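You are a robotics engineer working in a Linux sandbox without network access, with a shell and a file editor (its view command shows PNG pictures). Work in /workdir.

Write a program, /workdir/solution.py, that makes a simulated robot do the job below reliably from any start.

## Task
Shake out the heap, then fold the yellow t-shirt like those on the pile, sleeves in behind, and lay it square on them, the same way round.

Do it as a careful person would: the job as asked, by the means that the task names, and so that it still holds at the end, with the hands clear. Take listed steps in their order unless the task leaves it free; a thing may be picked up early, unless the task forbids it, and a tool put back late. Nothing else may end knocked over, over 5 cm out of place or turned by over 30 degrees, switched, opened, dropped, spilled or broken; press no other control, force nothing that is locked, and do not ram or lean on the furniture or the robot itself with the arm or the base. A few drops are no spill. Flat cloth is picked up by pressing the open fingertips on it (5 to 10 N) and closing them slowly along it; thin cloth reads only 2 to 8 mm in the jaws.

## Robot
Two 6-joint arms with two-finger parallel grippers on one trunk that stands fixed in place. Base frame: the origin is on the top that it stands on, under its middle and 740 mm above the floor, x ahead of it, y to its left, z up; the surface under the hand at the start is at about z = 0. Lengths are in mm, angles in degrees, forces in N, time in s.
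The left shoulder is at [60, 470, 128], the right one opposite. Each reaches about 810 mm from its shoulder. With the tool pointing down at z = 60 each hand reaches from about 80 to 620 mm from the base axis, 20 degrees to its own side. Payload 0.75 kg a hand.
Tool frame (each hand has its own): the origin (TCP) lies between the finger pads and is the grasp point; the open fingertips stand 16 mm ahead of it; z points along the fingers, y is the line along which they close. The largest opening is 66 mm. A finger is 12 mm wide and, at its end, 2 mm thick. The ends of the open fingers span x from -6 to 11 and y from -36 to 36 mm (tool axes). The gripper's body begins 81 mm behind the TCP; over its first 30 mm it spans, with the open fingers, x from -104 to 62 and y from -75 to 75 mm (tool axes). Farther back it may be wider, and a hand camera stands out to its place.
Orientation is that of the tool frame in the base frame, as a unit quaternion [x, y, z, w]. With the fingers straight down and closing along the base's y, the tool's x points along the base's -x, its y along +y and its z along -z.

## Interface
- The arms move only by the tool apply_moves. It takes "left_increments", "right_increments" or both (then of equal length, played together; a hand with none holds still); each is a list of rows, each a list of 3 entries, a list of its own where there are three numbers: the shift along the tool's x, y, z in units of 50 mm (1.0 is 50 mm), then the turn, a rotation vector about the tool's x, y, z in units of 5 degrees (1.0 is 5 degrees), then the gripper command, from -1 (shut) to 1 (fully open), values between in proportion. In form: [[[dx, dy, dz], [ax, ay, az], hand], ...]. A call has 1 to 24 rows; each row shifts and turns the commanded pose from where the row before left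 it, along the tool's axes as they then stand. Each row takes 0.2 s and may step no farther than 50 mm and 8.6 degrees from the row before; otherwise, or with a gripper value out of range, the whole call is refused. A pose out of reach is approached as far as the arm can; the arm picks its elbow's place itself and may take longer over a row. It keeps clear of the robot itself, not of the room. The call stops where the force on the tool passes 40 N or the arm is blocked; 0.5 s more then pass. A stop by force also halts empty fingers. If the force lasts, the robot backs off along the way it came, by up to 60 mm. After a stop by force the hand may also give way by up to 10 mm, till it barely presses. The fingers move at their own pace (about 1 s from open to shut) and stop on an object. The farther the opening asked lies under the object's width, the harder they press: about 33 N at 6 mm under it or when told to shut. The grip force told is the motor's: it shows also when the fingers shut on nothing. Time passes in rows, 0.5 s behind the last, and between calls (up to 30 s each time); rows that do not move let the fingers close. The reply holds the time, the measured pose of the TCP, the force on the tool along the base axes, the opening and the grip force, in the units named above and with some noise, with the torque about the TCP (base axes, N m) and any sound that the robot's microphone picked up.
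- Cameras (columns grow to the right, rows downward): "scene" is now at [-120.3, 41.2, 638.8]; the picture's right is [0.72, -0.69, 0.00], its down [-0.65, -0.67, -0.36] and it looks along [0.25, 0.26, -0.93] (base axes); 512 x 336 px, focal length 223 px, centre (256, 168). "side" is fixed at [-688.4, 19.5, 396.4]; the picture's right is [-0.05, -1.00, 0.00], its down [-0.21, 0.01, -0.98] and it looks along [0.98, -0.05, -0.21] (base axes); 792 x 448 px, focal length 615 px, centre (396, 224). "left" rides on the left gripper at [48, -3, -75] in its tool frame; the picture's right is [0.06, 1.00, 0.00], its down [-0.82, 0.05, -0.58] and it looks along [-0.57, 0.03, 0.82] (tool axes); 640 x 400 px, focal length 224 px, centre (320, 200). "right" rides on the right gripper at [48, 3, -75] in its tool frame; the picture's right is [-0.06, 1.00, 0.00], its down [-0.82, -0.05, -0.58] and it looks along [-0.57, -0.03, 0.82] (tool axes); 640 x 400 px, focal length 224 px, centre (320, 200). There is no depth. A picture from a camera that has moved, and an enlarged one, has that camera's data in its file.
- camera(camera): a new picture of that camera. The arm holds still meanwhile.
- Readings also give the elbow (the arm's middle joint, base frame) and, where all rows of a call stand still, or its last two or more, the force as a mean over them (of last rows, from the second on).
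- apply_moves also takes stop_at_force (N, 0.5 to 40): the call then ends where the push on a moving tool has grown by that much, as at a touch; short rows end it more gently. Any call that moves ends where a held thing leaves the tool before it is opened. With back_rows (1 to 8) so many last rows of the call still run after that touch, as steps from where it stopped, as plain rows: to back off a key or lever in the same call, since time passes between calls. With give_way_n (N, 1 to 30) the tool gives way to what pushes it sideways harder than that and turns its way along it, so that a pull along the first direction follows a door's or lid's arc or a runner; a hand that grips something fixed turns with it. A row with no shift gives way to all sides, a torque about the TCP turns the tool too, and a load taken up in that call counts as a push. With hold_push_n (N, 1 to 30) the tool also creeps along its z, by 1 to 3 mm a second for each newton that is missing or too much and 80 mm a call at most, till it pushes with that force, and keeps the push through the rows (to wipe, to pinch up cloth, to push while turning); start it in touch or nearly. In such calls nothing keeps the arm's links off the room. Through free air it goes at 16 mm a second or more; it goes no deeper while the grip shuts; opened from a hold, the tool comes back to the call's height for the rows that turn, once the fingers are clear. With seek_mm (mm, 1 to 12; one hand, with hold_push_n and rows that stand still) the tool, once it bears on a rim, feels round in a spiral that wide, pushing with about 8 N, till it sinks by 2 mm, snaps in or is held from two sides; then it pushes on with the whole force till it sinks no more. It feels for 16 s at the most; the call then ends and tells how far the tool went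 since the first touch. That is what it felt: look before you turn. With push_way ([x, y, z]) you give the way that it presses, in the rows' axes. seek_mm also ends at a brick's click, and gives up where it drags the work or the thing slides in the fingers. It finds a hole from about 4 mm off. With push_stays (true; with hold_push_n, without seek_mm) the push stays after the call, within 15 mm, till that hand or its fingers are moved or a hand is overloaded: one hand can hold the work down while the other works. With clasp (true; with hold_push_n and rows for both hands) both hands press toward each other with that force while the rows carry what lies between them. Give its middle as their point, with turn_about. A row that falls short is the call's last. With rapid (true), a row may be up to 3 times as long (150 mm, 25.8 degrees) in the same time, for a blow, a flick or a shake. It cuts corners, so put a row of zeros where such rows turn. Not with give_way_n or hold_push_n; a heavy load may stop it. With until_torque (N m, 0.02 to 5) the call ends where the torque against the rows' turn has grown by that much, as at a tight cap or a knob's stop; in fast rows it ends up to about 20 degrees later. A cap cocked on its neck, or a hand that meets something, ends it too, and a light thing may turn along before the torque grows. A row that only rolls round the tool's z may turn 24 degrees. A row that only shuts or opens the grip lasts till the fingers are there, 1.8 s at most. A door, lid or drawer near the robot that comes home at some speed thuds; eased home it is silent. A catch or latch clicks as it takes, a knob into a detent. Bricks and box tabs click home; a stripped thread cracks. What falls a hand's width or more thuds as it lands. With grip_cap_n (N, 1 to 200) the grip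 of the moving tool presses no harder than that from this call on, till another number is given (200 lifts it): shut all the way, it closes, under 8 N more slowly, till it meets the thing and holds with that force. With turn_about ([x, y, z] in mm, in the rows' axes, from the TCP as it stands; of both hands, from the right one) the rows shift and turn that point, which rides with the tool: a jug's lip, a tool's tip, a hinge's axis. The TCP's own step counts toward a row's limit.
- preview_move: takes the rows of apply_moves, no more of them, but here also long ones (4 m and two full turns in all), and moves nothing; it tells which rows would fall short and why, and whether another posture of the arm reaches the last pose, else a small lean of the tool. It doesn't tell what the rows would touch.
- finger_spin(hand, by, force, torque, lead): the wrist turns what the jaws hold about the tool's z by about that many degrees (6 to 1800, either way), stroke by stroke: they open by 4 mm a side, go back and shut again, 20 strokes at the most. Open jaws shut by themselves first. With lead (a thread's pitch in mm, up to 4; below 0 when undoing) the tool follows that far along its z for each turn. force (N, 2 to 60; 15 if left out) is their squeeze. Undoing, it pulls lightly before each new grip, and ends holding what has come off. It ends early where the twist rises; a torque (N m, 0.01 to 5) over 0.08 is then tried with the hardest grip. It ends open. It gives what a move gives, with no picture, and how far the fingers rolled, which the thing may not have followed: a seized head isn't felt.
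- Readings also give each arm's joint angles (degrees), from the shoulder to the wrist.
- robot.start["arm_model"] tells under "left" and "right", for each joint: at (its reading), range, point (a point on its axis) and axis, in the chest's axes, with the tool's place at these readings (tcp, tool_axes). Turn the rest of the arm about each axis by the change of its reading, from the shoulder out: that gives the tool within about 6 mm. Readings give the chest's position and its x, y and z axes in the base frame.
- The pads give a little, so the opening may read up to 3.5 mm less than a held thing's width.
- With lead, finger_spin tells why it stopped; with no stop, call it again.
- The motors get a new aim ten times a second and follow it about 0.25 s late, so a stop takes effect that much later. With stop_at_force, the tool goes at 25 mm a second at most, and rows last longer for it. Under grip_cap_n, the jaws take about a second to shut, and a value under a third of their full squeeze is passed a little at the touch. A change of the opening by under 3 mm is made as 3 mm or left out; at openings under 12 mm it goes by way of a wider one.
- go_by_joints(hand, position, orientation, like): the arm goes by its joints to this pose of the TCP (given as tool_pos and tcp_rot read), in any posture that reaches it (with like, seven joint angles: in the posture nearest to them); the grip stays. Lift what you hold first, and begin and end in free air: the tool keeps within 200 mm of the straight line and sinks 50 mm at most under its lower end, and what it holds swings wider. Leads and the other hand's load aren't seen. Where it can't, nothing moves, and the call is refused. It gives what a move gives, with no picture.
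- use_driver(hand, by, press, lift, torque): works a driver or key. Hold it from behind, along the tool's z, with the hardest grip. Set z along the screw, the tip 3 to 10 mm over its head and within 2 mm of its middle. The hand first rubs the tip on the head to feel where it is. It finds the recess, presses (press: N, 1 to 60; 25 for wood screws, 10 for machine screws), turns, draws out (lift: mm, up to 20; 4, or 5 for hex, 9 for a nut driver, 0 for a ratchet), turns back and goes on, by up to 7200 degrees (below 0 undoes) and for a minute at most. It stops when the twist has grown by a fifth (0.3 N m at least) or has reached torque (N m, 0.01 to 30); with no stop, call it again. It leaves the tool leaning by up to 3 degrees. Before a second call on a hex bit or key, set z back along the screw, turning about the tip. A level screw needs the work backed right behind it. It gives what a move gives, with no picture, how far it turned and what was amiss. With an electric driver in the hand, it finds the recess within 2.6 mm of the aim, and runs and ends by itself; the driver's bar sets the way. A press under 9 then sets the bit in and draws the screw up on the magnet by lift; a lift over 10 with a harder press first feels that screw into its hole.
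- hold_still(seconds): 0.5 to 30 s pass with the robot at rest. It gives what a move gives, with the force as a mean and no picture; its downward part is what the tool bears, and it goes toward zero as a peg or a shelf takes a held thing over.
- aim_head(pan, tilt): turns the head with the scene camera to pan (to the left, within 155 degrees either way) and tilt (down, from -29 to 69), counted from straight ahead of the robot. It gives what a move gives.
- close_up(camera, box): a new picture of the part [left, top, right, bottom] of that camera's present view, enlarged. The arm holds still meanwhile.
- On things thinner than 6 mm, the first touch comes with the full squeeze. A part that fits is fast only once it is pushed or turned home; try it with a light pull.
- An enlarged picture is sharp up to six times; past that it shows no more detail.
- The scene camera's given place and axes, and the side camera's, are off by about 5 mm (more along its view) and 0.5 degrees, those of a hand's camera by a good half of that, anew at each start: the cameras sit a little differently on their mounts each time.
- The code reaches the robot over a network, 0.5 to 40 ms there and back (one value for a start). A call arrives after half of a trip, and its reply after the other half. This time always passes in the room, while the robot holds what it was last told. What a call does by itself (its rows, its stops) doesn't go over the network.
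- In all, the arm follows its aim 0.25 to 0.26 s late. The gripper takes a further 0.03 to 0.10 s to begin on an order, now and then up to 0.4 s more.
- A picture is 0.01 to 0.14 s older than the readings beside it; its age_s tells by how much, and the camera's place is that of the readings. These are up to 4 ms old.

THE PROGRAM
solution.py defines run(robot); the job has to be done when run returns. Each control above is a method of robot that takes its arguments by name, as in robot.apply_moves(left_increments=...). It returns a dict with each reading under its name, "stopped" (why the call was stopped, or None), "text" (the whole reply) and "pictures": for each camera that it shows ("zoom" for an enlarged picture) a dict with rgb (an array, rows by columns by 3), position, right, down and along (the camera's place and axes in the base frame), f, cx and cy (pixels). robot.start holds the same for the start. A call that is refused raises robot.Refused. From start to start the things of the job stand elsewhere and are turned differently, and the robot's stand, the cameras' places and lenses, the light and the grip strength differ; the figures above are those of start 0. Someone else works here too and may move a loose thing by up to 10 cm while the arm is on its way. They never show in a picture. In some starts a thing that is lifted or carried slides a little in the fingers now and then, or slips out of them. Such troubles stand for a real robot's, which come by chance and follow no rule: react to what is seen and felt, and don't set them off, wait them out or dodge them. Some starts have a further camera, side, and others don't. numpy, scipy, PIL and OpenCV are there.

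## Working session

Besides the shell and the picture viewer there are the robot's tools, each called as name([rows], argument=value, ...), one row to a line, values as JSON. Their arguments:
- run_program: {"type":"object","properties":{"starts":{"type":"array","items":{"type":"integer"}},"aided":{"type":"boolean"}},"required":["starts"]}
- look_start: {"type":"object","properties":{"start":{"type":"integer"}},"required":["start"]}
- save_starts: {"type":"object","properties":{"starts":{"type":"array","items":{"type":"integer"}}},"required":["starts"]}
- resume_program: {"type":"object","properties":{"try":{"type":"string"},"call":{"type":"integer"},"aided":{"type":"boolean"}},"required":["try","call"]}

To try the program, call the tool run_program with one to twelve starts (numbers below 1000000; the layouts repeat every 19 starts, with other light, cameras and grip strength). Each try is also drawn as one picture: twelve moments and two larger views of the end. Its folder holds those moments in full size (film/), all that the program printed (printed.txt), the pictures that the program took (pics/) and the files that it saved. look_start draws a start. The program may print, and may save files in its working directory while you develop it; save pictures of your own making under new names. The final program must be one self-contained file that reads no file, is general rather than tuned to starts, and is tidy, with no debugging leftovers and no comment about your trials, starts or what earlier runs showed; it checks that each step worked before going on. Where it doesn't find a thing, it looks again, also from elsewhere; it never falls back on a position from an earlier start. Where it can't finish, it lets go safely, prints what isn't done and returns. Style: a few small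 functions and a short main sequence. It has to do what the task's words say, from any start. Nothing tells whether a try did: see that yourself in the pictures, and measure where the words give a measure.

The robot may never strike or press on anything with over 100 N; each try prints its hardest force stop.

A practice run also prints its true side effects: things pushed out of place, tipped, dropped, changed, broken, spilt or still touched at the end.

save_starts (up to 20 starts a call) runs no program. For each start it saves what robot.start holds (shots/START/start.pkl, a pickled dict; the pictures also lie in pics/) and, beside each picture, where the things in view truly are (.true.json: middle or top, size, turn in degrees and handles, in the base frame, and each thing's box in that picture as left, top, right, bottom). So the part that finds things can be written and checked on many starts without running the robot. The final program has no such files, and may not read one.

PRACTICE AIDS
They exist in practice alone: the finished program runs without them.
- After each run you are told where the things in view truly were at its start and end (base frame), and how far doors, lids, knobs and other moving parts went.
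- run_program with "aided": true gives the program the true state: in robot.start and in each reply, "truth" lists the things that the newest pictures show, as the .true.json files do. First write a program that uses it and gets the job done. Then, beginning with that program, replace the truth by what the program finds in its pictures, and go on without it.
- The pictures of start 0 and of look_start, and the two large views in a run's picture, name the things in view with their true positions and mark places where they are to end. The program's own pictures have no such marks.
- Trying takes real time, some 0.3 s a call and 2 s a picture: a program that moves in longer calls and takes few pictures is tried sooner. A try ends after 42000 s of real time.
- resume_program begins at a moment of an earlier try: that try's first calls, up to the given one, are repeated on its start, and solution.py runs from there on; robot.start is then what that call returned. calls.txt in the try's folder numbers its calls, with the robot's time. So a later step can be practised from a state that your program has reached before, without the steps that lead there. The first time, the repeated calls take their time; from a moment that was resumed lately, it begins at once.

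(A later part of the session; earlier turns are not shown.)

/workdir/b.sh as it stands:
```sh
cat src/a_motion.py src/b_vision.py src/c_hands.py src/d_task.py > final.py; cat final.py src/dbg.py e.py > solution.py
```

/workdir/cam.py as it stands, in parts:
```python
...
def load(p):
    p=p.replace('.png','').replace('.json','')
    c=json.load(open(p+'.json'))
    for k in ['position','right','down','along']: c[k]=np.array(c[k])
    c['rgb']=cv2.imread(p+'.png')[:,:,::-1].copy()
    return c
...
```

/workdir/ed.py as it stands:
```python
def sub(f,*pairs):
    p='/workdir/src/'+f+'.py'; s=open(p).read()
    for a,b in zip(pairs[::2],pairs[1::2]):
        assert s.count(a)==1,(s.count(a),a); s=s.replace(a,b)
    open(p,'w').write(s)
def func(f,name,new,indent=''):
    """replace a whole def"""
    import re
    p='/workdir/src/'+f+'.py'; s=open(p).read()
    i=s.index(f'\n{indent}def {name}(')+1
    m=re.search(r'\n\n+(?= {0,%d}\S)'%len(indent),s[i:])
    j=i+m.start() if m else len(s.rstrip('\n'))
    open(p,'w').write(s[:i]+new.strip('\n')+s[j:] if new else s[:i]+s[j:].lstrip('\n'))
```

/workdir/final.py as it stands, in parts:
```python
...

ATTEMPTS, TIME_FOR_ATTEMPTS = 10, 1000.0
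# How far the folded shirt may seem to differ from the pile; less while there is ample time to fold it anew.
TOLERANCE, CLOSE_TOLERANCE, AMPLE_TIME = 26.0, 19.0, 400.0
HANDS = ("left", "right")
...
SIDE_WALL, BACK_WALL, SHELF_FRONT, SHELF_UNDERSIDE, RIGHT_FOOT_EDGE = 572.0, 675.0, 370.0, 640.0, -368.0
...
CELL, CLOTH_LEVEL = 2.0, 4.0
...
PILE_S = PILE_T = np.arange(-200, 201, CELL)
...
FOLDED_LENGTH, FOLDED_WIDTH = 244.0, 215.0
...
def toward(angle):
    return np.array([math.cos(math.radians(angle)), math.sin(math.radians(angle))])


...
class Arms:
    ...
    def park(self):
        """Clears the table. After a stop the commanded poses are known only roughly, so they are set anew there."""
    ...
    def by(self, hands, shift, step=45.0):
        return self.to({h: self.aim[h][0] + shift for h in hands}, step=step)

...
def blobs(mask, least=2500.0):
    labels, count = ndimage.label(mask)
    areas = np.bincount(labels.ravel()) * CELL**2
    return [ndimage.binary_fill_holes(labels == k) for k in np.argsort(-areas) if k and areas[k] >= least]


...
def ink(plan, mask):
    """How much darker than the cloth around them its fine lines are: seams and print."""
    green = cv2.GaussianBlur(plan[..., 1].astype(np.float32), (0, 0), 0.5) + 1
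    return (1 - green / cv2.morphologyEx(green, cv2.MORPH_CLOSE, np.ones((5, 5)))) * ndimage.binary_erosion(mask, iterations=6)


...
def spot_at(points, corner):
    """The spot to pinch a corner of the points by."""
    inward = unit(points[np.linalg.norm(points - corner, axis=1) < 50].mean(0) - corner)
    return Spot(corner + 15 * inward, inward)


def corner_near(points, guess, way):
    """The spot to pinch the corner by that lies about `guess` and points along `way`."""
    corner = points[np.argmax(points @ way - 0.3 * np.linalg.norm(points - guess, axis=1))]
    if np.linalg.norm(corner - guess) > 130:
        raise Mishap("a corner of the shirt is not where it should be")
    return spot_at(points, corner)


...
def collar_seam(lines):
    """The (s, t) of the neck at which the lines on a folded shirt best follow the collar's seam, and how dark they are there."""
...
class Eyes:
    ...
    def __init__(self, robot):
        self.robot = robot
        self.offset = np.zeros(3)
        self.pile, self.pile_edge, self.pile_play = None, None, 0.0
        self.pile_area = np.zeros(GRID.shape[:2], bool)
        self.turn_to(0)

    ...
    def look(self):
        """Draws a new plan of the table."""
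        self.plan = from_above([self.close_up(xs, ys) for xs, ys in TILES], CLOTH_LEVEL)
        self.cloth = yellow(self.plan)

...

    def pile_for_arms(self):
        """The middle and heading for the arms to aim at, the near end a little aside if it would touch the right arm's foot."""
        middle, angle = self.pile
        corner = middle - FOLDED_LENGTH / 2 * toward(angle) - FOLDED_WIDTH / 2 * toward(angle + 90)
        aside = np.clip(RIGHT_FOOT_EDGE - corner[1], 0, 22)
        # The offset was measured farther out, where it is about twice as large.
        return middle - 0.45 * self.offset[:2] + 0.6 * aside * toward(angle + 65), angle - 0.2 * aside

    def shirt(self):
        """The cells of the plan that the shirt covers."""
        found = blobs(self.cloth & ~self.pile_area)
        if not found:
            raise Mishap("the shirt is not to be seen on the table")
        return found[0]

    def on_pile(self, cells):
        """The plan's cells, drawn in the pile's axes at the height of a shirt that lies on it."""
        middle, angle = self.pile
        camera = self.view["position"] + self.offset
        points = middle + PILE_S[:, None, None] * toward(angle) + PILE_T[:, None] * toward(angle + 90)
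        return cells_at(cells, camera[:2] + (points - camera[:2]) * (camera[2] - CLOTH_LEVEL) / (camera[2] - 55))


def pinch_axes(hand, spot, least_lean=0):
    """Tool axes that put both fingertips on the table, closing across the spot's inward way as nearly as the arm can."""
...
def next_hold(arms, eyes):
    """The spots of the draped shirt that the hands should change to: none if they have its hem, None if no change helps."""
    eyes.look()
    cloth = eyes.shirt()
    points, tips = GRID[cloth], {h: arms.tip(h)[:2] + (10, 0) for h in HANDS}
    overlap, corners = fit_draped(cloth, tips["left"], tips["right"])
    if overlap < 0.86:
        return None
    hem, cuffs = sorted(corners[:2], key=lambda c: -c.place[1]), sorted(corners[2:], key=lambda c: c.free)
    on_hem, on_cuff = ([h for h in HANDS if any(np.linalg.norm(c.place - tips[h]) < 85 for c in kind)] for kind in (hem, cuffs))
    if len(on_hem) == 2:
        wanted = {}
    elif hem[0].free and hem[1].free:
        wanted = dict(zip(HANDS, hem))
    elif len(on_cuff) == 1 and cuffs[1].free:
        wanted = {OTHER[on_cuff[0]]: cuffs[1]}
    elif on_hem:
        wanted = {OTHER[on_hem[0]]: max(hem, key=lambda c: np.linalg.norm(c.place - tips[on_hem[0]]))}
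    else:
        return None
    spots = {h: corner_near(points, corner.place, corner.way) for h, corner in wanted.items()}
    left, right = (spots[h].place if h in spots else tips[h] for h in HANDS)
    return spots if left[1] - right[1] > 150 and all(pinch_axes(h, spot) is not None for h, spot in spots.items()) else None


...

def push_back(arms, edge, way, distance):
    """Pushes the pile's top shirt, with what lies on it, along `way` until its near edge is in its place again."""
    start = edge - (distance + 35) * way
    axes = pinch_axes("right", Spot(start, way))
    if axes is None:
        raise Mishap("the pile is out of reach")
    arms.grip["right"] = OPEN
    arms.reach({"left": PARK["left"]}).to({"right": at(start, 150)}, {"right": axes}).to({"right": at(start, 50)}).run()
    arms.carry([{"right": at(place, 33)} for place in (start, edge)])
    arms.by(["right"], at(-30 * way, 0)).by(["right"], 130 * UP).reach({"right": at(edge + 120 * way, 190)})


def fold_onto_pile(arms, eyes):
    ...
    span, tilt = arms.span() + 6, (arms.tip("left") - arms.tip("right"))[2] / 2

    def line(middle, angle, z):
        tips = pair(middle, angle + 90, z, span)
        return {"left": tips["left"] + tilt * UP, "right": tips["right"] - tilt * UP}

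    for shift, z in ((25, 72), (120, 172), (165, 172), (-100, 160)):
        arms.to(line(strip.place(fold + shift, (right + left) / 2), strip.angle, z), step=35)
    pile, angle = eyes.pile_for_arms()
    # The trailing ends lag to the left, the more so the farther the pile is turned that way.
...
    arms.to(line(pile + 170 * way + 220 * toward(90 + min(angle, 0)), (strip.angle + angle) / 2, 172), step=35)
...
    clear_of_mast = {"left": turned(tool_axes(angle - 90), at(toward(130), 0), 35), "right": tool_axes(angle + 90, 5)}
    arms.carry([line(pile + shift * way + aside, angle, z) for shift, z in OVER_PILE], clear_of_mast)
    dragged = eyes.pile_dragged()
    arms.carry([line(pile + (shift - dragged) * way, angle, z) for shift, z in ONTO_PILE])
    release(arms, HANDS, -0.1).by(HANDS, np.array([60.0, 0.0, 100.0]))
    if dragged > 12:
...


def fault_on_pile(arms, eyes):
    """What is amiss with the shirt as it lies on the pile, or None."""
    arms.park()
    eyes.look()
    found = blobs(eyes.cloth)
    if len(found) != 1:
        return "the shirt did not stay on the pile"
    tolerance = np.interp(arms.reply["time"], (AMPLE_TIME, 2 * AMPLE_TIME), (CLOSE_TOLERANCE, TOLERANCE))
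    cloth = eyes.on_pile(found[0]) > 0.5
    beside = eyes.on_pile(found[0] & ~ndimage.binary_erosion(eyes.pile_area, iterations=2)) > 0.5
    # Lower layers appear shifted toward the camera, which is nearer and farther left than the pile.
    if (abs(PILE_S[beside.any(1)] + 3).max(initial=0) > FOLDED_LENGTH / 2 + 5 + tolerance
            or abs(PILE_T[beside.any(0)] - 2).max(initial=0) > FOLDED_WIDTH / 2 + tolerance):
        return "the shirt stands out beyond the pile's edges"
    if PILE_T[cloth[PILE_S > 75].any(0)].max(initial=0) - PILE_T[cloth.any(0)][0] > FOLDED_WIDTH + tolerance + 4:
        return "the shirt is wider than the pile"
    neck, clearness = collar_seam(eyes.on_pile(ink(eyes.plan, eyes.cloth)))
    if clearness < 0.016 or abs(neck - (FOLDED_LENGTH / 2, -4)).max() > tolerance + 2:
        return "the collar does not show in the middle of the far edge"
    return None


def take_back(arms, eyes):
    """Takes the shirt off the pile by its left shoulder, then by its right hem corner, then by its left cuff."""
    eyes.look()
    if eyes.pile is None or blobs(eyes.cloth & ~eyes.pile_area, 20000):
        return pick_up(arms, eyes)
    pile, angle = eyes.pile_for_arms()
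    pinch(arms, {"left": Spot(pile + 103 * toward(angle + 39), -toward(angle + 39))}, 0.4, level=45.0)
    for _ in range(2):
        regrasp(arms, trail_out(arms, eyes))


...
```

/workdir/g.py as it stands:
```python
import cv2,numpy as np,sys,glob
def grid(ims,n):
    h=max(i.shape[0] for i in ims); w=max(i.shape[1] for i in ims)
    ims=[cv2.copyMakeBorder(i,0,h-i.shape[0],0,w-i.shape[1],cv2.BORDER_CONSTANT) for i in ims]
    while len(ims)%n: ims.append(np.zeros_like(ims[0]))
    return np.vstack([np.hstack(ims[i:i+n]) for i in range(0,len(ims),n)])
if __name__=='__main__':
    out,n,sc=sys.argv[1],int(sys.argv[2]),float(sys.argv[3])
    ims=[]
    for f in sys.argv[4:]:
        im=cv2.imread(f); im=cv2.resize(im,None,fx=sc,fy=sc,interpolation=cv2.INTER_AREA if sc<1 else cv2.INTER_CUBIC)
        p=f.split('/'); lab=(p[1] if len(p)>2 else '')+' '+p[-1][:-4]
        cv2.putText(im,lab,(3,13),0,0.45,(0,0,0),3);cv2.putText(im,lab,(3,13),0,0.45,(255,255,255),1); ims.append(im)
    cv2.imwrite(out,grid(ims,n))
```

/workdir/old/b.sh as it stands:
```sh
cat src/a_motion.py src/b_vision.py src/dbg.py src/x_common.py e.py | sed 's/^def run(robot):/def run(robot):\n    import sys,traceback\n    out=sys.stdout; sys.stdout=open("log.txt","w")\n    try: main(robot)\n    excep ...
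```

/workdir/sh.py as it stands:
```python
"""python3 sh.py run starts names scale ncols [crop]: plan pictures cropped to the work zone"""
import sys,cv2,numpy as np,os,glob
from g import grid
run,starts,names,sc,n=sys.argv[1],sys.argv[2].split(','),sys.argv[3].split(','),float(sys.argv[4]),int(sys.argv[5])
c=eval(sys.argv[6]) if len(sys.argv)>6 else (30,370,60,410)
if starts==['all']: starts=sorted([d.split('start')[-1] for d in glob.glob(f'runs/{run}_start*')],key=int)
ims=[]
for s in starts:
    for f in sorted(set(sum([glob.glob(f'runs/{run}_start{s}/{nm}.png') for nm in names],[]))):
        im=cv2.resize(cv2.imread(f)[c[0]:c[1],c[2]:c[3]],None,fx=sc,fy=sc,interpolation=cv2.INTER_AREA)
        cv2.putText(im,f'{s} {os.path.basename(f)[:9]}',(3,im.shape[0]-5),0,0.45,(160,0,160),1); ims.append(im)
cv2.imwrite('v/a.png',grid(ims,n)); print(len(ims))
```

View /workdir/v/a.png

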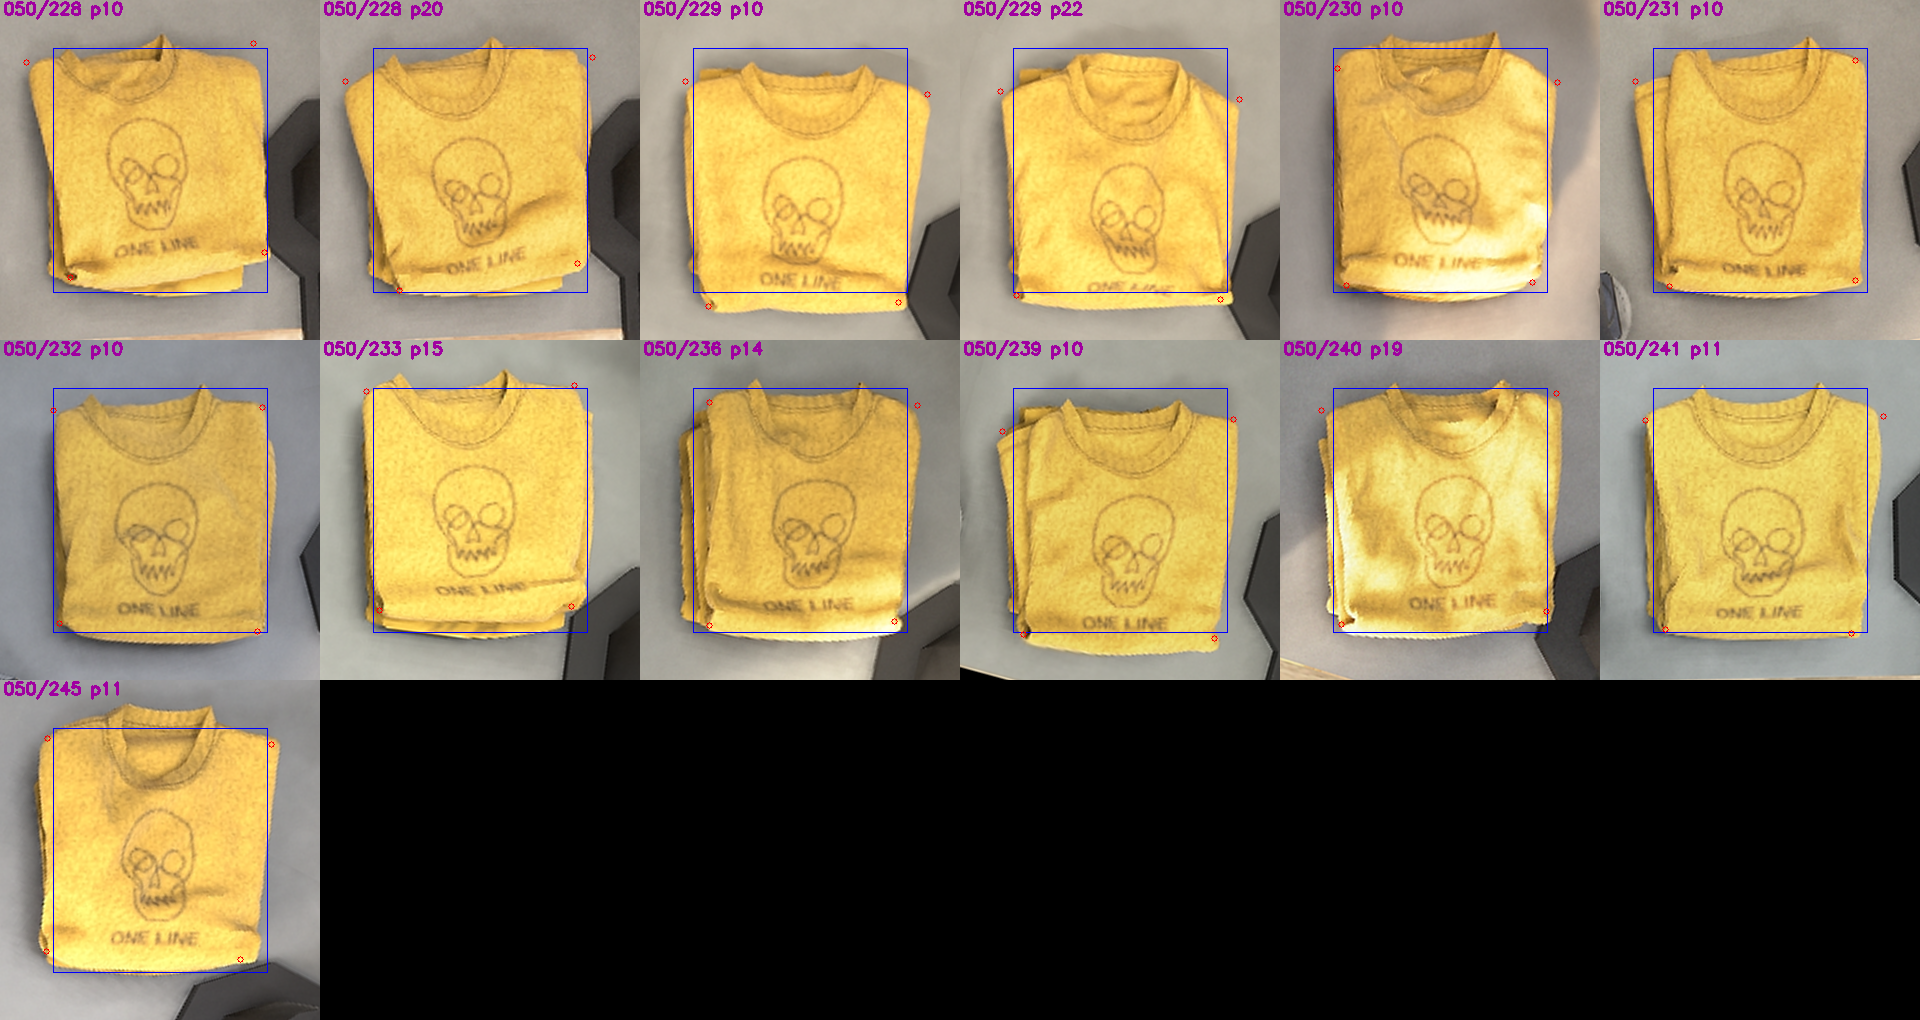

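```bash
cd /workdir; python3 - <<'E'
import pickle,re,numpy as np
for s in (235,240,245,233):
    d=f'runs/050_start{s}'; log=open(d+'/log.txt').read()
    for o in pickle.load(open(d+'/data.pkl','rb')):
        if 'next_hold' not in o['name']: continue
        seg=log.split('LOOK '+o['name'])[1].split('LOOK')[0]; m=re.search(r'fit_draped \[([0-9.]+)',seg)
        t=[t for t in o['truth'] if t['name']=='yellow t-shirt'][0]; O=np.vstack([np.array(t['own_corners'])[:,:2],t['neck'][:2]])
        def what(p):
            dd=np.linalg.norm(O-p[:2],axis=1); k=np.argmin(dd); return ['H0','H1','c2','c3','n'][k]+f':{dd[k]:<3.0f}'
        print(s,o['name'][:3],m[1],'L',what(o['tips']['left']),'R',what(o['tips']['right']),'span %.0f'%np.linalg.norm(o['tips']['left']-o['tips']['right']),'open',t['lies_open'],'ok' if '= next_hold' in seg else 'FAIL')
E
python3 sh.py 050 235,240 'p0[3-9]*,p1*' 0.55 8
```

```text
235 p05 0.62 L c3:5   R c2:13  span 513 open 0.37 FAIL
235 p07 0.67 L H0:7   R c2:53  span 512 open 0.38 FAIL
235 p09 0.95 L n:30  R H1:15  span 515 open 0.61 FAIL
235 p11 0.83 L H0:9   R c2:57  span 502 open 0.52 FAIL
235 p13 0.95 L c3:49  R H1:19  span 518 open 0.57 ok
235 p14 0.87 L c2:1   R H1:18  span 370 open 0.82 FAIL
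235 p16 0.81 L H0:1   R n:34  span 524 open 0.47 FAIL
235 p18 0.93 L c2:4   R H0:16  span 540 open 0.66 ok
235 p19 0.95 L c2:4   R c3:16  span 513 open 0.71 ok
240 p05 0.67 L c3:10  R c2:14  span 518 open 0.46 FAIL
240 p07 0.83 L H0:25  R c2:21  span 500 open 0.54 FAIL
240 p09 0.70 L c3:70  R H1:11  span 463 open 0.4 FAIL
240 p11 0.93 L H0:13  R c2:14  span 518 open 0.67 ok
240 p12 0.95 L c3:13  R c2:13  span 489 open 0.74 ok
240 p13 0.94 L c3:12  R c2:13  span 498 open 0.74 ok
240 p14 0.94 L c3:12  R c2:13  span 504 open 0.73 ok
245 p05 0.93 L c3:11  R H1:31  span 517 open 0.72 ok
245 p06 0.97 L c3:11  R c2:15  span 518 open 0.74 ok
245 p16 0.87 L c3:11  R H1:49  span 498 open 0.53 FAIL
245 p20 0.94 L H0:10  R n:17  span 513 open 0.61 FAIL
245 p22 0.94 L c2:18  R H0:10  span 537 open 0.63 ok
245 p23 0.94 L c2:20  R c3:17  span 495 open 0.71 ok
233 p05 0.51 L c3:16  R H1:13  span 466 open 0.31 FAIL
233 p08 0.94 L c3:10  R H1:15  span 522 open 0.62 ok
233 p09 0.94 L c3:10  R c2:7   span 489 open 0.71 ok
233 p20 0.98 L c3:22  R c2:11  span 503 open 0.75 ok
34
```

View /workdir/v/a.png

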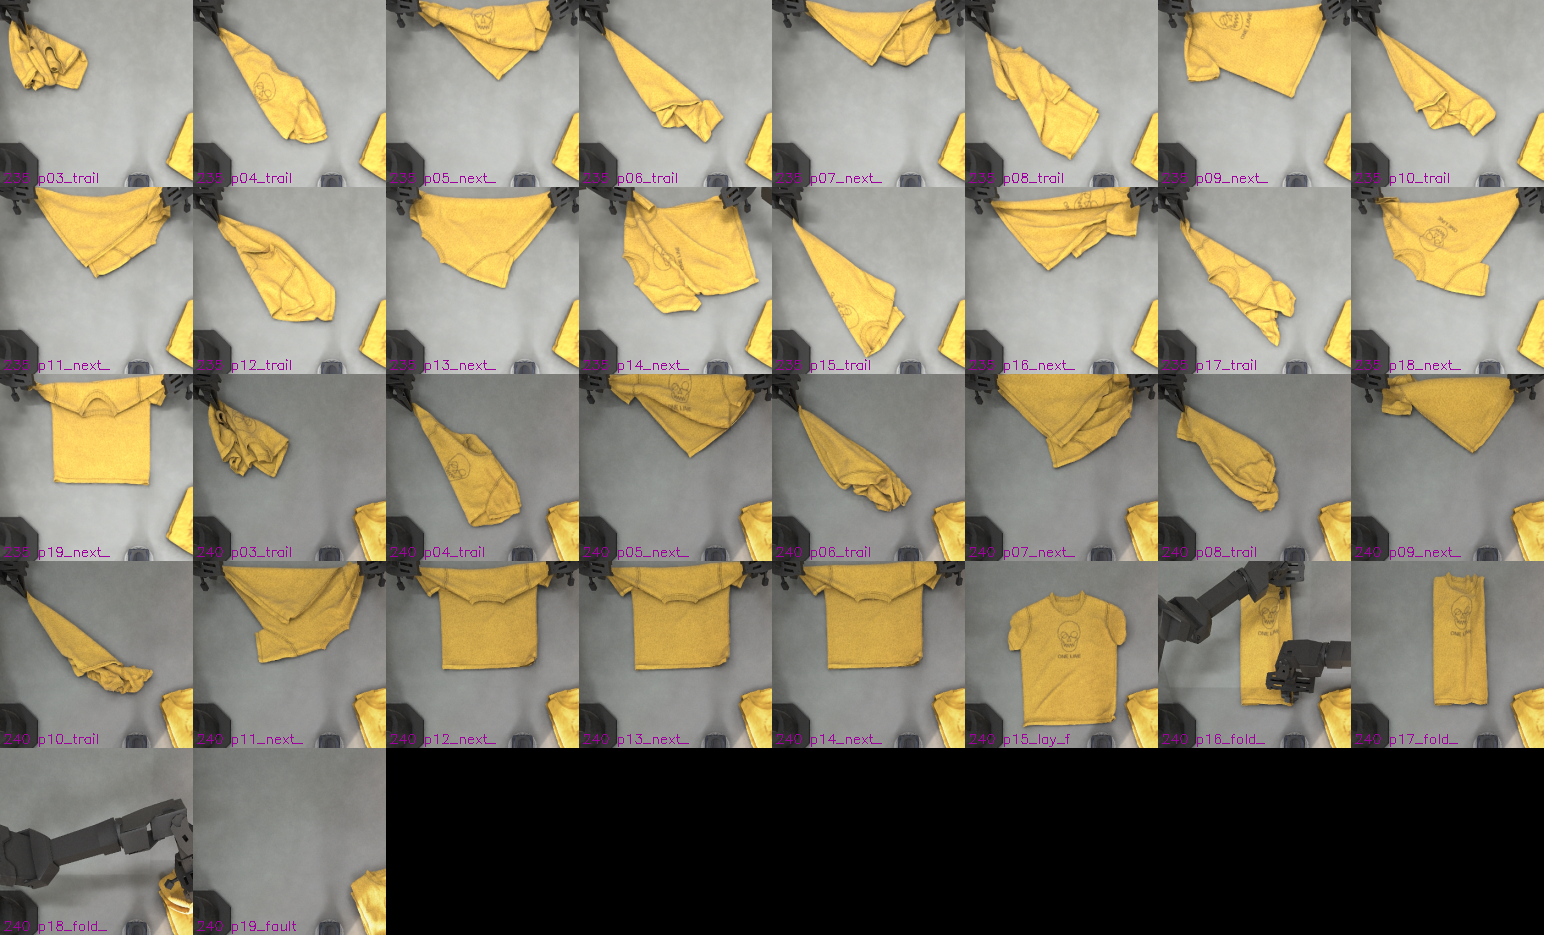

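```bash
cd /workdir; cp -r src src_050; python3 - <<'E'
from ed import *
sub('a_motion','ATTEMPTS, TIME_FOR_ATTEMPTS = 10, 1000.0','ATTEMPTS, TIME_FOR_ATTEMPTS = 20, 1300.0')
func('b_vision','corner_near','''
def corner_near(points, guess, way):
    """The spot to pinch the corner by that lies about `guess` and points along `way`, or None if there is none."""
    corner = points[np.argmax(points @ way - 0.3 * np.linalg.norm(points - guess, axis=1))]
    return spot_at(points, corner) if np.linalg.norm(corner - guess) < 130 else None
''')
func('b_vision','pile_for_arms','''
    def pile_for_arms(self):
        """The pile's middle and heading as the arms read them; the offset was measured farther out, where it is larger."""
        return self.pile[0] - 0.45 * self.offset[:2], self.pile[1]

    def target(self):
        """The middle and heading to lay the shirt by.

        They make up for what the collar has missed by so far, and keep the near end off the right arm's foot."""
        middle, angle = self.pile_for_arms()
        along, across = toward(angle), toward(angle + 90)
        corner = self.pile[0] - FOLDED_LENGTH / 2 * along - FOLDED_WIDTH / 2 * across
        aside = np.clip(RIGHT_FOOT_EDGE - corner[1], 0, 22)
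        return (middle + 0.6 * aside * toward(angle + 65) - self.miss[0] * along - 0.45 * self.miss[1] * across,
                angle - 0.2 * aside - 0.26 * self.miss[1])
''','    ')
sub('b_vision','self.offset = np.zeros(3)\n','self.offset, self.miss = np.zeros(3), np.zeros(2)\n')
sub('d_task','''    left, right = (spots[h].place if h in spots else tips[h] for h in HANDS)
    return spots if left[1] - right[1] > 150 and all(pinch_axes(h, spot) is not None for h, spot in spots.items()) else None
''','''    if any(spot is None or pinch_axes(h, spot) is None for h, spot in spots.items()):
        return None
    left, right = (spots[h].place if h in spots else tips[h] for h in HANDS)
    return spots if left[1] - right[1] > 90 and np.linalg.norm(left - right) > 230 else None
''',
'''def push_back(arms, edge, way, distance):
    """Pushes the pile's top shirt, with what lies on it, along `way` until its near edge is in its place again."""
    start = edge - (distance + 35) * way
''','''def push_back(arms, eyes, dragged):
    """Pushes the pile's top shirt, with what lies on it, until its near edge is in its place again."""
    pile, angle = eyes.pile_for_arms()
    way = toward(angle)
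    edge = pile - (FOLDED_LENGTH / 2 + 12) * way
    start = edge - (dragged + 35) * way
''',
'''    pile, angle = eyes.pile_for_arms()
    # The trailing''','''    pile, angle = eyes.target()
    # The trailing''',
'push_back(arms, pile - (FOLDED_LENGTH / 2 + 12) * way, way, dragged)','push_back(arms, eyes, dragged)',
'~eyes.pile_area, 20000)','~eyes.pile_area, 28000)')
func('d_task','fault_on_pile','''
def fault_on_pile(arms, eyes):
    """What is amiss with the shirt as it lies on the pile, or None."""
    arms.park()
    eyes.look()
    found = blobs(eyes.cloth)
    if len(found) != 1:
        return "the shirt did not stay on the pile"
    neck, clearness = collar_seam(eyes.on_pile(ink(eyes.plan, eyes.cloth)))
    if clearness < 0.016:
        return "the collar does not show"
    miss = neck - (FOLDED_LENGTH / 2, -4)
    eyes.miss = np.clip(eyes.miss + miss / 2, (-10, -24), (10, 24))
    tolerance = np.interp(arms.reply["time"], (AMPLE_TIME, 2 * AMPLE_TIME), (CLOSE_TOLERANCE, TOLERANCE))
    if abs(miss).max() > tolerance + 2:
        return "the collar is not in the middle of the far edge"
    # Lower layers appear shifted toward the camera, which is nearer and farther left than the pile.
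    beside = eyes.on_pile(found[0] & ~ndimage.binary_erosion(eyes.pile_area, iterations=2)) > 0.5
    if (abs(PILE_S[beside.any(1)] + 3).max(initial=0) > FOLDED_LENGTH / 2 + 5 + tolerance
            or abs(PILE_T[beside.any(0)] - 2).max(initial=0) > FOLDED_WIDTH / 2 + tolerance):
        return "the shirt stands out beyond the pile's edges"
    cloth = eyes.on_pile(found[0]) > 0.5
    width = PILE_T[cloth[PILE_S > 75].any(0)].max(initial=0) - PILE_T[cloth.any(0)].min(initial=0)
    if width > FOLDED_WIDTH + 4 + tolerance or CELL * cloth.any(1).sum() > FOLDED_LENGTH + 10 + tolerance:
        return "the shirt is larger than those on the pile"
    return None
''')
E
sh b.sh; python3 -m pyflakes final.py 2>/dev/null; python3 -c "import final"; awk 'length>135' final.py; sed -n '/^def calibrate/,$p' final.py
```

```text
        row = re.search(r"row (\d+).*left the tool", stopped) if stopped else re.search(r"out of reach.*?row (\d+)", self.reply["text"])
def calibrate(arms, eyes):
    """Touches the bare table with both hands and shifts the camera so that it sees them where they are read."""
    arms.park()
    eyes.look()
    cloth = GRID[eyes.cloth]
    for x in (450, 500, 400, 300, 200):
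        spots = {"left": Spot(np.array([x, 200.0]), toward(-90)), "right": Spot(np.array([x, 20.0]), toward(90))}
        if all((np.linalg.norm(cloth - spot.place, axis=1) > 70).all() for spot in spots.values()):
            break
    else:
        return
    arms.grip.update({h: SHUT for h in HANDS})
    touch_down(arms, {h: spots[h].place for h in HANDS}, {h: pinch_axes(h, spots[h], 25) for h in HANDS})
    errors = {}
    for hand in HANDS:
        tip, axes = arms.pose(hand)
        tip = at(tip + 2.5 * axes[:, 0], 0)
        seen = fingertip_in(eyes.close_up(tip[0] + [-90, 90], tip[1] + [-80, 80]), tip, axes)
        if seen is not None and np.linalg.norm(tip - seen) < 28:
            errors[hand] = tip - seen
    if errors:
        eyes.offset = np.mean(list(errors.values()), axis=0)
        arms.misread.update({h: (error - eyes.offset)[:2] for h, error in errors.items()})
    arms.by(HANDS, 80 * UP)


def survey(arms, eyes):
    """Clears the view and looks at the table, from other sides too if the pile or the shirt does not show."""
    arms.park()
    for pan in (0, -20, 20, 0):
        if pan != eyes.pan:
            eyes.turn_to(pan)
        eyes.look()
        if (eyes.find_pile() or eyes.pile) and blobs(eyes.cloth & ~eyes.pile_area):
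            break
    return GRID[eyes.shirt()]


def farthest_corner(points, origin):
    """The spot at the corner farthest from `origin` that the left hand can pinch."""
    rest = points
    while len(rest):
        corner = rest[np.argmax(np.linalg.norm(rest - origin, axis=1))]
        spot = spot_at(points, corner)
        if pinch_axes("left", spot) is not None:
            return spot
        rest = rest[np.linalg.norm(rest - corner, axis=1) > 90]
    raise Mishap("the shirt lies out of reach")


def trail_out(arms, eyes):
    """Shakes the shirt from the left hand and trails it out over the table. Gives the spot at its far end."""
    arms.by(["left"], 90 * UP).reach({"left": (200, 90, 630), "right": PARK["right"]}, 30)
    shake(arms, ["left"]).reach({"left": (140, 30, 540)}, 30).reach({"left": at(TRAIL_END, 35)}).run()
    eyes.look()
    return farthest_corner(GRID[eyes.shirt()], TRAIL_END)


def regrasp(arms, spot):
    pinch(release(arms, ["left"], 0.6), {"left": spot}, 0.4)


def pick_up(arms, eyes):
    """Takes the shirt in the left hand, a heap by its top and anything flatter by a corner, and then by its far end."""
    points = survey(arms, eyes)
    if np.linalg.norm(points - points.mean(0), axis=1).max() < 170:
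        arms.grip["left"] = OPEN
        arms.reach({"left": at(eyes.raised(points.mean(0), 60.0), 175)}).by(["left"], -110 * UP).run()
        shut(arms, ["left"])
        if not arms.holding():
            release(arms, ["left"]).by(["left"], 70 * UP)
            points = survey(arms, eyes)
    if not arms.holding():
        pinch(arms, {"left": farthest_corner(points, FAR_AHEAD)}, 0.5)
    regrasp(arms, trail_out(arms, eyes))


def take_by_ends(arms, eyes):
    """Trails the shirt out until it hangs at full length from the left hand; the right hand takes its far end."""
    for _ in range(4):
        spot = trail_out(arms, eyes)
        if np.linalg.norm(spot.place - TRAIL_END) > 445 and pinch_axes("right", spot) is not None:
            return pinch(arms, {"right": spot}, 0.4)
        regrasp(arms, spot)
    raise Mishap("the shirt does not hang out to its length")


def drape(arms):
    """Spreads the shirt between the hands, shakes it and draws it away from the robot over the table."""
    span = arms.span() + 8
    z, left, angle = (445, (168, 315), 84) if span > 400 else (510, (200, 260), 90)
    arms.by(HANDS, 60 * UP).reach(pair((270, 130), 90, z, span))
    shake(arms, HANDS).reach(pair(left - toward(angle) * span / 2, angle, z - 5, span))
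    arms.reach(pair((535, 145), 90, 35, span), 20).reach(pair((635, 135), 90, 30, span), 38).run()


def next_hold(arms, eyes):
    """The spots of the draped shirt that the hands should change to: none if they have its hem, None if no change helps."""
    eyes.look()
    cloth = eyes.shirt()
    points, tips = GRID[cloth], {h: arms.tip(h)[:2] + (10, 0) for h in HANDS}
    overlap, corners = fit_draped(cloth, tips["left"], tips["right"])
    if overlap < 0.86:
        return None
    hem, cuffs = sorted(corners[:2], key=lambda c: -c.place[1]), sorted(corners[2:], key=lambda c: c.free)
    on_hem, on_cuff = ([h for h in HANDS if any(np.linalg.norm(c.place - tips[h]) < 85 for c in kind)] for kind in (hem, cuffs))
    if len(on_hem) == 2:
        wanted = {}
    elif hem[0].free and hem[1].free:
        wanted = dict(zip(HANDS, hem))
    elif len(on_cuff) == 1 and cuffs[1].free:
        wanted = {OTHER[on_cuff[0]]: cuffs[1]}
    elif on_hem:
        wanted = {OTHER[on_hem[0]]: max(hem, key=lambda c: np.linalg.norm(c.place - tips[on_hem[0]]))}
    else:
        return None
    spots = {h: corner_near(points, corner.place, corner.way) for h, corner in wanted.items()}
    if any(spot is None or pinch_axes(h, spot) is None for h, spot in spots.items()):
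        return None
    left, right = (spots[h].place if h in spots else tips[h] for h in HANDS)
    return spots if left[1] - right[1] > 90 and np.linalg.norm(left - right) > 230 else None


def take_by_hem(arms, eyes):
    """From any hold with both hands, changes the hold until each hand has a corner of the hem."""
    tucks = 0
    for _ in range(9):
        drape(arms)
        spots = next_hold(arms, eyes)
        points = GRID[eyes.shirt()]
        if spots is None:
            release(arms, HANDS, 0.3).reach({"right": PARK["right"]})
            pinch(arms, {"left": farthest_corner(points, (1500, 700))}, 0.4)
            take_by_ends(arms, eyes)
        elif len(spots) == 2 and tucks < 2 and any(tucked_under(points, spot) for spot in spots.values()):
            tucks += 1
        else:
            if spots:
                pinch(release(arms, spots, 0.3), spots)
            if len(spots) != 1 and 250 < arms.span() < 370:
                return
    raise Mishap("the hem was not found")


def lay_out(arms):
    """Hangs the shirt by its hem and lays it flat, the collar away from the robot."""
    span = np.clip(arms.span() + 10, 310, 345)
    arms.by(HANDS, 60 * UP).reach(pair((340, 120), 90, 520, span), 50).reach(pair((610, 120), 90, 515, span), 90).run()
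    arms.reach(pair((160, 126), 90, 35, span)).to(pair((100, 126), 90, 10, span)).run()
    release(arms, HANDS)


def body_of(points):
    """The outline of the laid-out shirt along its centre line, and that line's t."""
    rough = Outline(points, 0.0)
    stations = rough.near + np.arange(30, 251, 20)
    middles = [rough.edges(s).mean() for s in stations]
    shape = Outline(points, math.degrees(math.atan(np.polyfit(stations, middles, 1)[0])))
    return shape, np.median([shape.edges(shape.near + s).mean() for s in range(30, 251, 20)])


def collar_of(shape, centre):
    """The t of the collar's middle, and by how much the far edge differs from the pattern's there."""
    ts = np.arange(-112.0, 113.0, 8.0)
    neckline = np.interp(abs(ts), HALF_PATTERN[:3:-1, 1], HALF_PATTERN[:3:-1, 0])
    fits = []
    for middle in centre + np.arange(-30.0, 31.0, 2.0):
        gaps = [shape.s[abs(shape.t - middle - t) < 3].max(initial=0) for t in ts] - neckline
        fits.append((abs(gaps - np.polyval(np.polyfit(ts, gaps, 1), ts)).mean(), middle))
    return min(fits)[::-1]


def lies_flat(shape, centre):
    widths = [np.ptp(shape.edges(shape.near + s)) for s in range(50, 231, 20)]
    collar, misfit = collar_of(shape, centre)
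    return (322 < min(widths) and max(widths) < 385 and 452 < np.ptp(shape.ends(centre - 100)) < 505
            and abs(collar - centre) < 17 and misfit < 3.5)


def print_offset(eyes, shape, centre):
    """How far the chest print lies off the centre line; None if it does not show."""
    marks = GRID[ink(eyes.plan, eyes.shirt()) > 0.12]
    s, t = marks @ shape.along - shape.near, marks @ shape.across - centre
    inked = np.histogram2d(s, t, bins=(10, 6), range=((240, 400), (-48, 48)))[0] > 1
    if inked.mean() < 0.3:
        return None
    return abs(np.percentile(t[(s > 235) & (s < 400) & (abs(t) < 75)], [15, 85]).mean())


def lay_face_up(arms, eyes):
    """Shakes the shirt out and lays it down until it is smooth and face up. Gives its outline and centre line.

    Begun anew from its left hem corner, it shows the same face again; from its right cuff, the other."""
    for _ in range(4):
        take_by_ends(arms, eyes)
        take_by_hem(arms, eyes)
        lay_out(arms)
        points = survey(arms, eyes)
        shape, centre = body_of(points)
        offset = print_offset(eyes, shape, centre)
        face_up = offset is not None
        if face_up and offset < 15 and lies_flat(shape, centre):
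            return shape, centre
        pinch(arms, {"left": farthest_corner(points, (1500, -1000) if face_up else (200, 1500))}, 0.4)
    raise Mishap("the shirt does not lie flat and face up")


def fold_sides_under(arms, eyes, shape, centre):
    """Lifts the shirt along its right fold line, so that this side hangs behind, and lays it over its own left side."""
    shoulder, hem = collar_of(shape, centre)[0] - 94, centre - 100
    pinch(arms, {"left": Spot(shape.place(shape.ends(shoulder)[1] - 18, shoulder), -shape.along),
                 "right": Spot(shape.place(shape.ends(hem)[0] + 13, hem), shape.along)})
    span, sweep = arms.span() + 6, np.array([244.0, 177.0])

    def line(ys, z):
        near = 615 - span
        return {"left": (near + math.sqrt(span**2 - (ys[0] - ys[1])**2), 15 + ys[0], z), "right": (near, 15 + ys[1], z + 8)}

    for tolerance in (11, 13, 18):
        arms.by(HANDS, 60 * UP).to(line(sweep - (243, 175), 385)).to(line(sweep, 205), step=30).run()
        for ys, z in (((145, 125), 145), ((92, 86), 75), ((32, 30), 24), ((0, 0), 10)):
            arms.to(line(ys, z), step=30)
        arms.run()
        eyes.look()
        excess = np.ptp(Outline(GRID[eyes.shirt()], 0.0).edges(428)) - STRIP_WIDTH
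        if abs(excess) < tolerance:
            return release(arms, HANDS, -0.3)
        sweep = np.clip(sweep - 2 * excess, (196, 150), (285, 215))
    raise Mishap("the sides did not fold to the pile's width")


def push_back(arms, eyes, dragged):
    """Pushes the pile's top shirt, with what lies on it, until its near edge is in its place again."""
    pile, angle = eyes.pile_for_arms()
    way = toward(angle)
    edge = pile - (FOLDED_LENGTH / 2 + 12) * way
    start = edge - (dragged + 35) * way
    axes = pinch_axes("right", Spot(start, way))
    if axes is None:
        raise Mishap("the pile is out of reach")
    arms.grip["right"] = OPEN
    arms.reach({"left": PARK["left"]}).to({"right": at(start, 150)}, {"right": axes}).to({"right": at(start, 50)}).run()
    arms.carry([{"right": at(place, 33)} for place in (start, edge)])
    arms.by(["right"], at(-30 * way, 0)).by(["right"], 130 * UP).reach({"right": at(edge + 120 * way, 190)})


def fold_onto_pile(arms, eyes):
    """Lifts the strip across its middle, its ends still on the table, and draws it onto the pile, the collar half on top."""
    strip = Outline(survey(arms, eyes))
    widths = [np.ptp(strip.edges(s)) for s in np.linspace(strip.near + 25, strip.far - 60, 14)]
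    if not (465 < strip.length < 520 and 160 < min(widths) and max(widths) < 225):
        raise Mishap("the sides are not folded neatly")
    if eyes.pile is None:
        raise Mishap("the pile is not to be seen")
    fold = (strip.near + strip.far) / 2 - 5
    right, left = strip.edges(fold)
    pinch(arms, {"left": Spot(strip.place(fold + 3, left - 27) + arms.misread["left"], -strip.across),
                 "right": Spot(strip.place(fold - 3, right + 25) + arms.misread["right"], strip.across)},
          OPEN, least_lean=25, level=4.0)
    span, tilt = arms.span() + 6, (arms.tip("left") - arms.tip("right"))[2] / 2

    def line(middle, angle, z):
        tips = pair(middle, angle + 90, z, span)
        return {"left": tips["left"] + tilt * UP, "right": tips["right"] - tilt * UP}

    for shift, z in ((25, 72), (120, 172), (165, 172), (-100, 160)):
        arms.to(line(strip.place(fold + shift, (right + left) / 2), strip.angle, z), step=35)
    pile, angle = eyes.target()
    # The trailing ends lag to the left, the more so the farther the pile is turned that way.
    way, aside = toward(angle), (8 + 0.4 * angle) * toward(angle - 90)
    arms.to(line(pile + 170 * way + 220 * toward(90 + min(angle, 0)), (strip.angle + angle) / 2, 172), step=35)
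    arms.to(line(pile + 170 * way + aside + 12 * toward(angle - 90), angle, 168), step=35).run()
    clear_of_mast = {"left": turned(tool_axes(angle - 90), at(toward(130), 0), 35), "right": tool_axes(angle + 90, 5)}
    arms.carry([line(pile + shift * way + aside, angle, z) for shift, z in OVER_PILE], clear_of_mast)
    dragged = eyes.pile_dragged()
    arms.carry([line(pile + (shift - dragged) * way, angle, z) for shift, z in ONTO_PILE])
    release(arms, HANDS, -0.1).by(HANDS, np.array([60.0, 0.0, 100.0]))
    if dragged > 12:
        push_back(arms, eyes, dragged)


def fault_on_pile(arms, eyes):
    """What is amiss with the shirt as it lies on the pile, or None."""
    arms.park()
    eyes.look()
    found = blobs(eyes.cloth)
    if len(found) != 1:
        return "the shirt did not stay on the pile"
    neck, clearness = collar_seam(eyes.on_pile(ink(eyes.plan, eyes.cloth)))
    if clearness < 0.016:
        return "the collar does not show"
    miss = neck - (FOLDED_LENGTH / 2, -4)
    eyes.miss = np.clip(eyes.miss + miss / 2, (-10, -24), (10, 24))
    tolerance = np.interp(arms.reply["time"], (AMPLE_TIME, 2 * AMPLE_TIME), (CLOSE_TOLERANCE, TOLERANCE))
    if abs(miss).max() > tolerance + 2:
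        return "the collar is not in the middle of the far edge"
    # Lower layers appear shifted toward the camera, which is nearer and farther left than the pile.
    beside = eyes.on_pile(found[0] & ~ndimage.binary_erosion(eyes.pile_area, iterations=2)) > 0.5
    if (abs(PILE_S[beside.any(1)] + 3).max(initial=0) > FOLDED_LENGTH / 2 + 5 + tolerance
            or abs(PILE_T[beside.any(0)] - 2).max(initial=0) > FOLDED_WIDTH / 2 + tolerance):
        return "the shirt stands out beyond the pile's edges"
    cloth = eyes.on_pile(found[0]) > 0.5
    width = PILE_T[cloth[PILE_S > 75].any(0)].max(initial=0) - PILE_T[cloth.any(0)].min(initial=0)
    if width > FOLDED_WIDTH + 4 + tolerance or CELL * cloth.any(1).sum() > FOLDED_LENGTH + 10 + tolerance:
        return "the shirt is larger than those on the pile"
    return None


def take_back(arms, eyes):
    """Takes the shirt off the pile by its left shoulder, then by its right hem corner, then by its left cuff."""
    eyes.look()
    if eyes.pile is None or blobs(eyes.cloth & ~eyes.pile_area, 28000):
        return pick_up(arms, eyes)
    pile, angle = eyes.pile_for_arms()
    pinch(arms, {"left": Spot(pile + 103 * toward(angle + 39), -toward(angle + 39))}, 0.4, level=45.0)
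    for _ in range(2):
        regrasp(arms, trail_out(arms, eyes))


def run(robot):
    arms, eyes = Arms(robot), Eyes(robot)
    folded = False
    for attempt in range(ATTEMPTS):
        try:
            if attempt == 0:
                calibrate(arms, eyes)
            (take_back if folded else pick_up)(arms, eyes)
            folded = False
            fold_sides_under(arms, eyes, *lay_face_up(arms, eyes))
            folded = True
            fold_onto_pile(arms, eyes)
            fault = fault_on_pile(arms, eyes)
        except (Mishap, robot.Refused) as mishap:
            fault = str(mishap)
            put_down(arms)
        if fault is None or arms.reply["time"] > TIME_FOR_ATTEMPTS:
            break
        print(f"This attempt failed: {fault}.")
    print("The shirt lies folded on the pile." if fault is None else f"Not done, it is not neatly folded on the pile: {fault}.")
```

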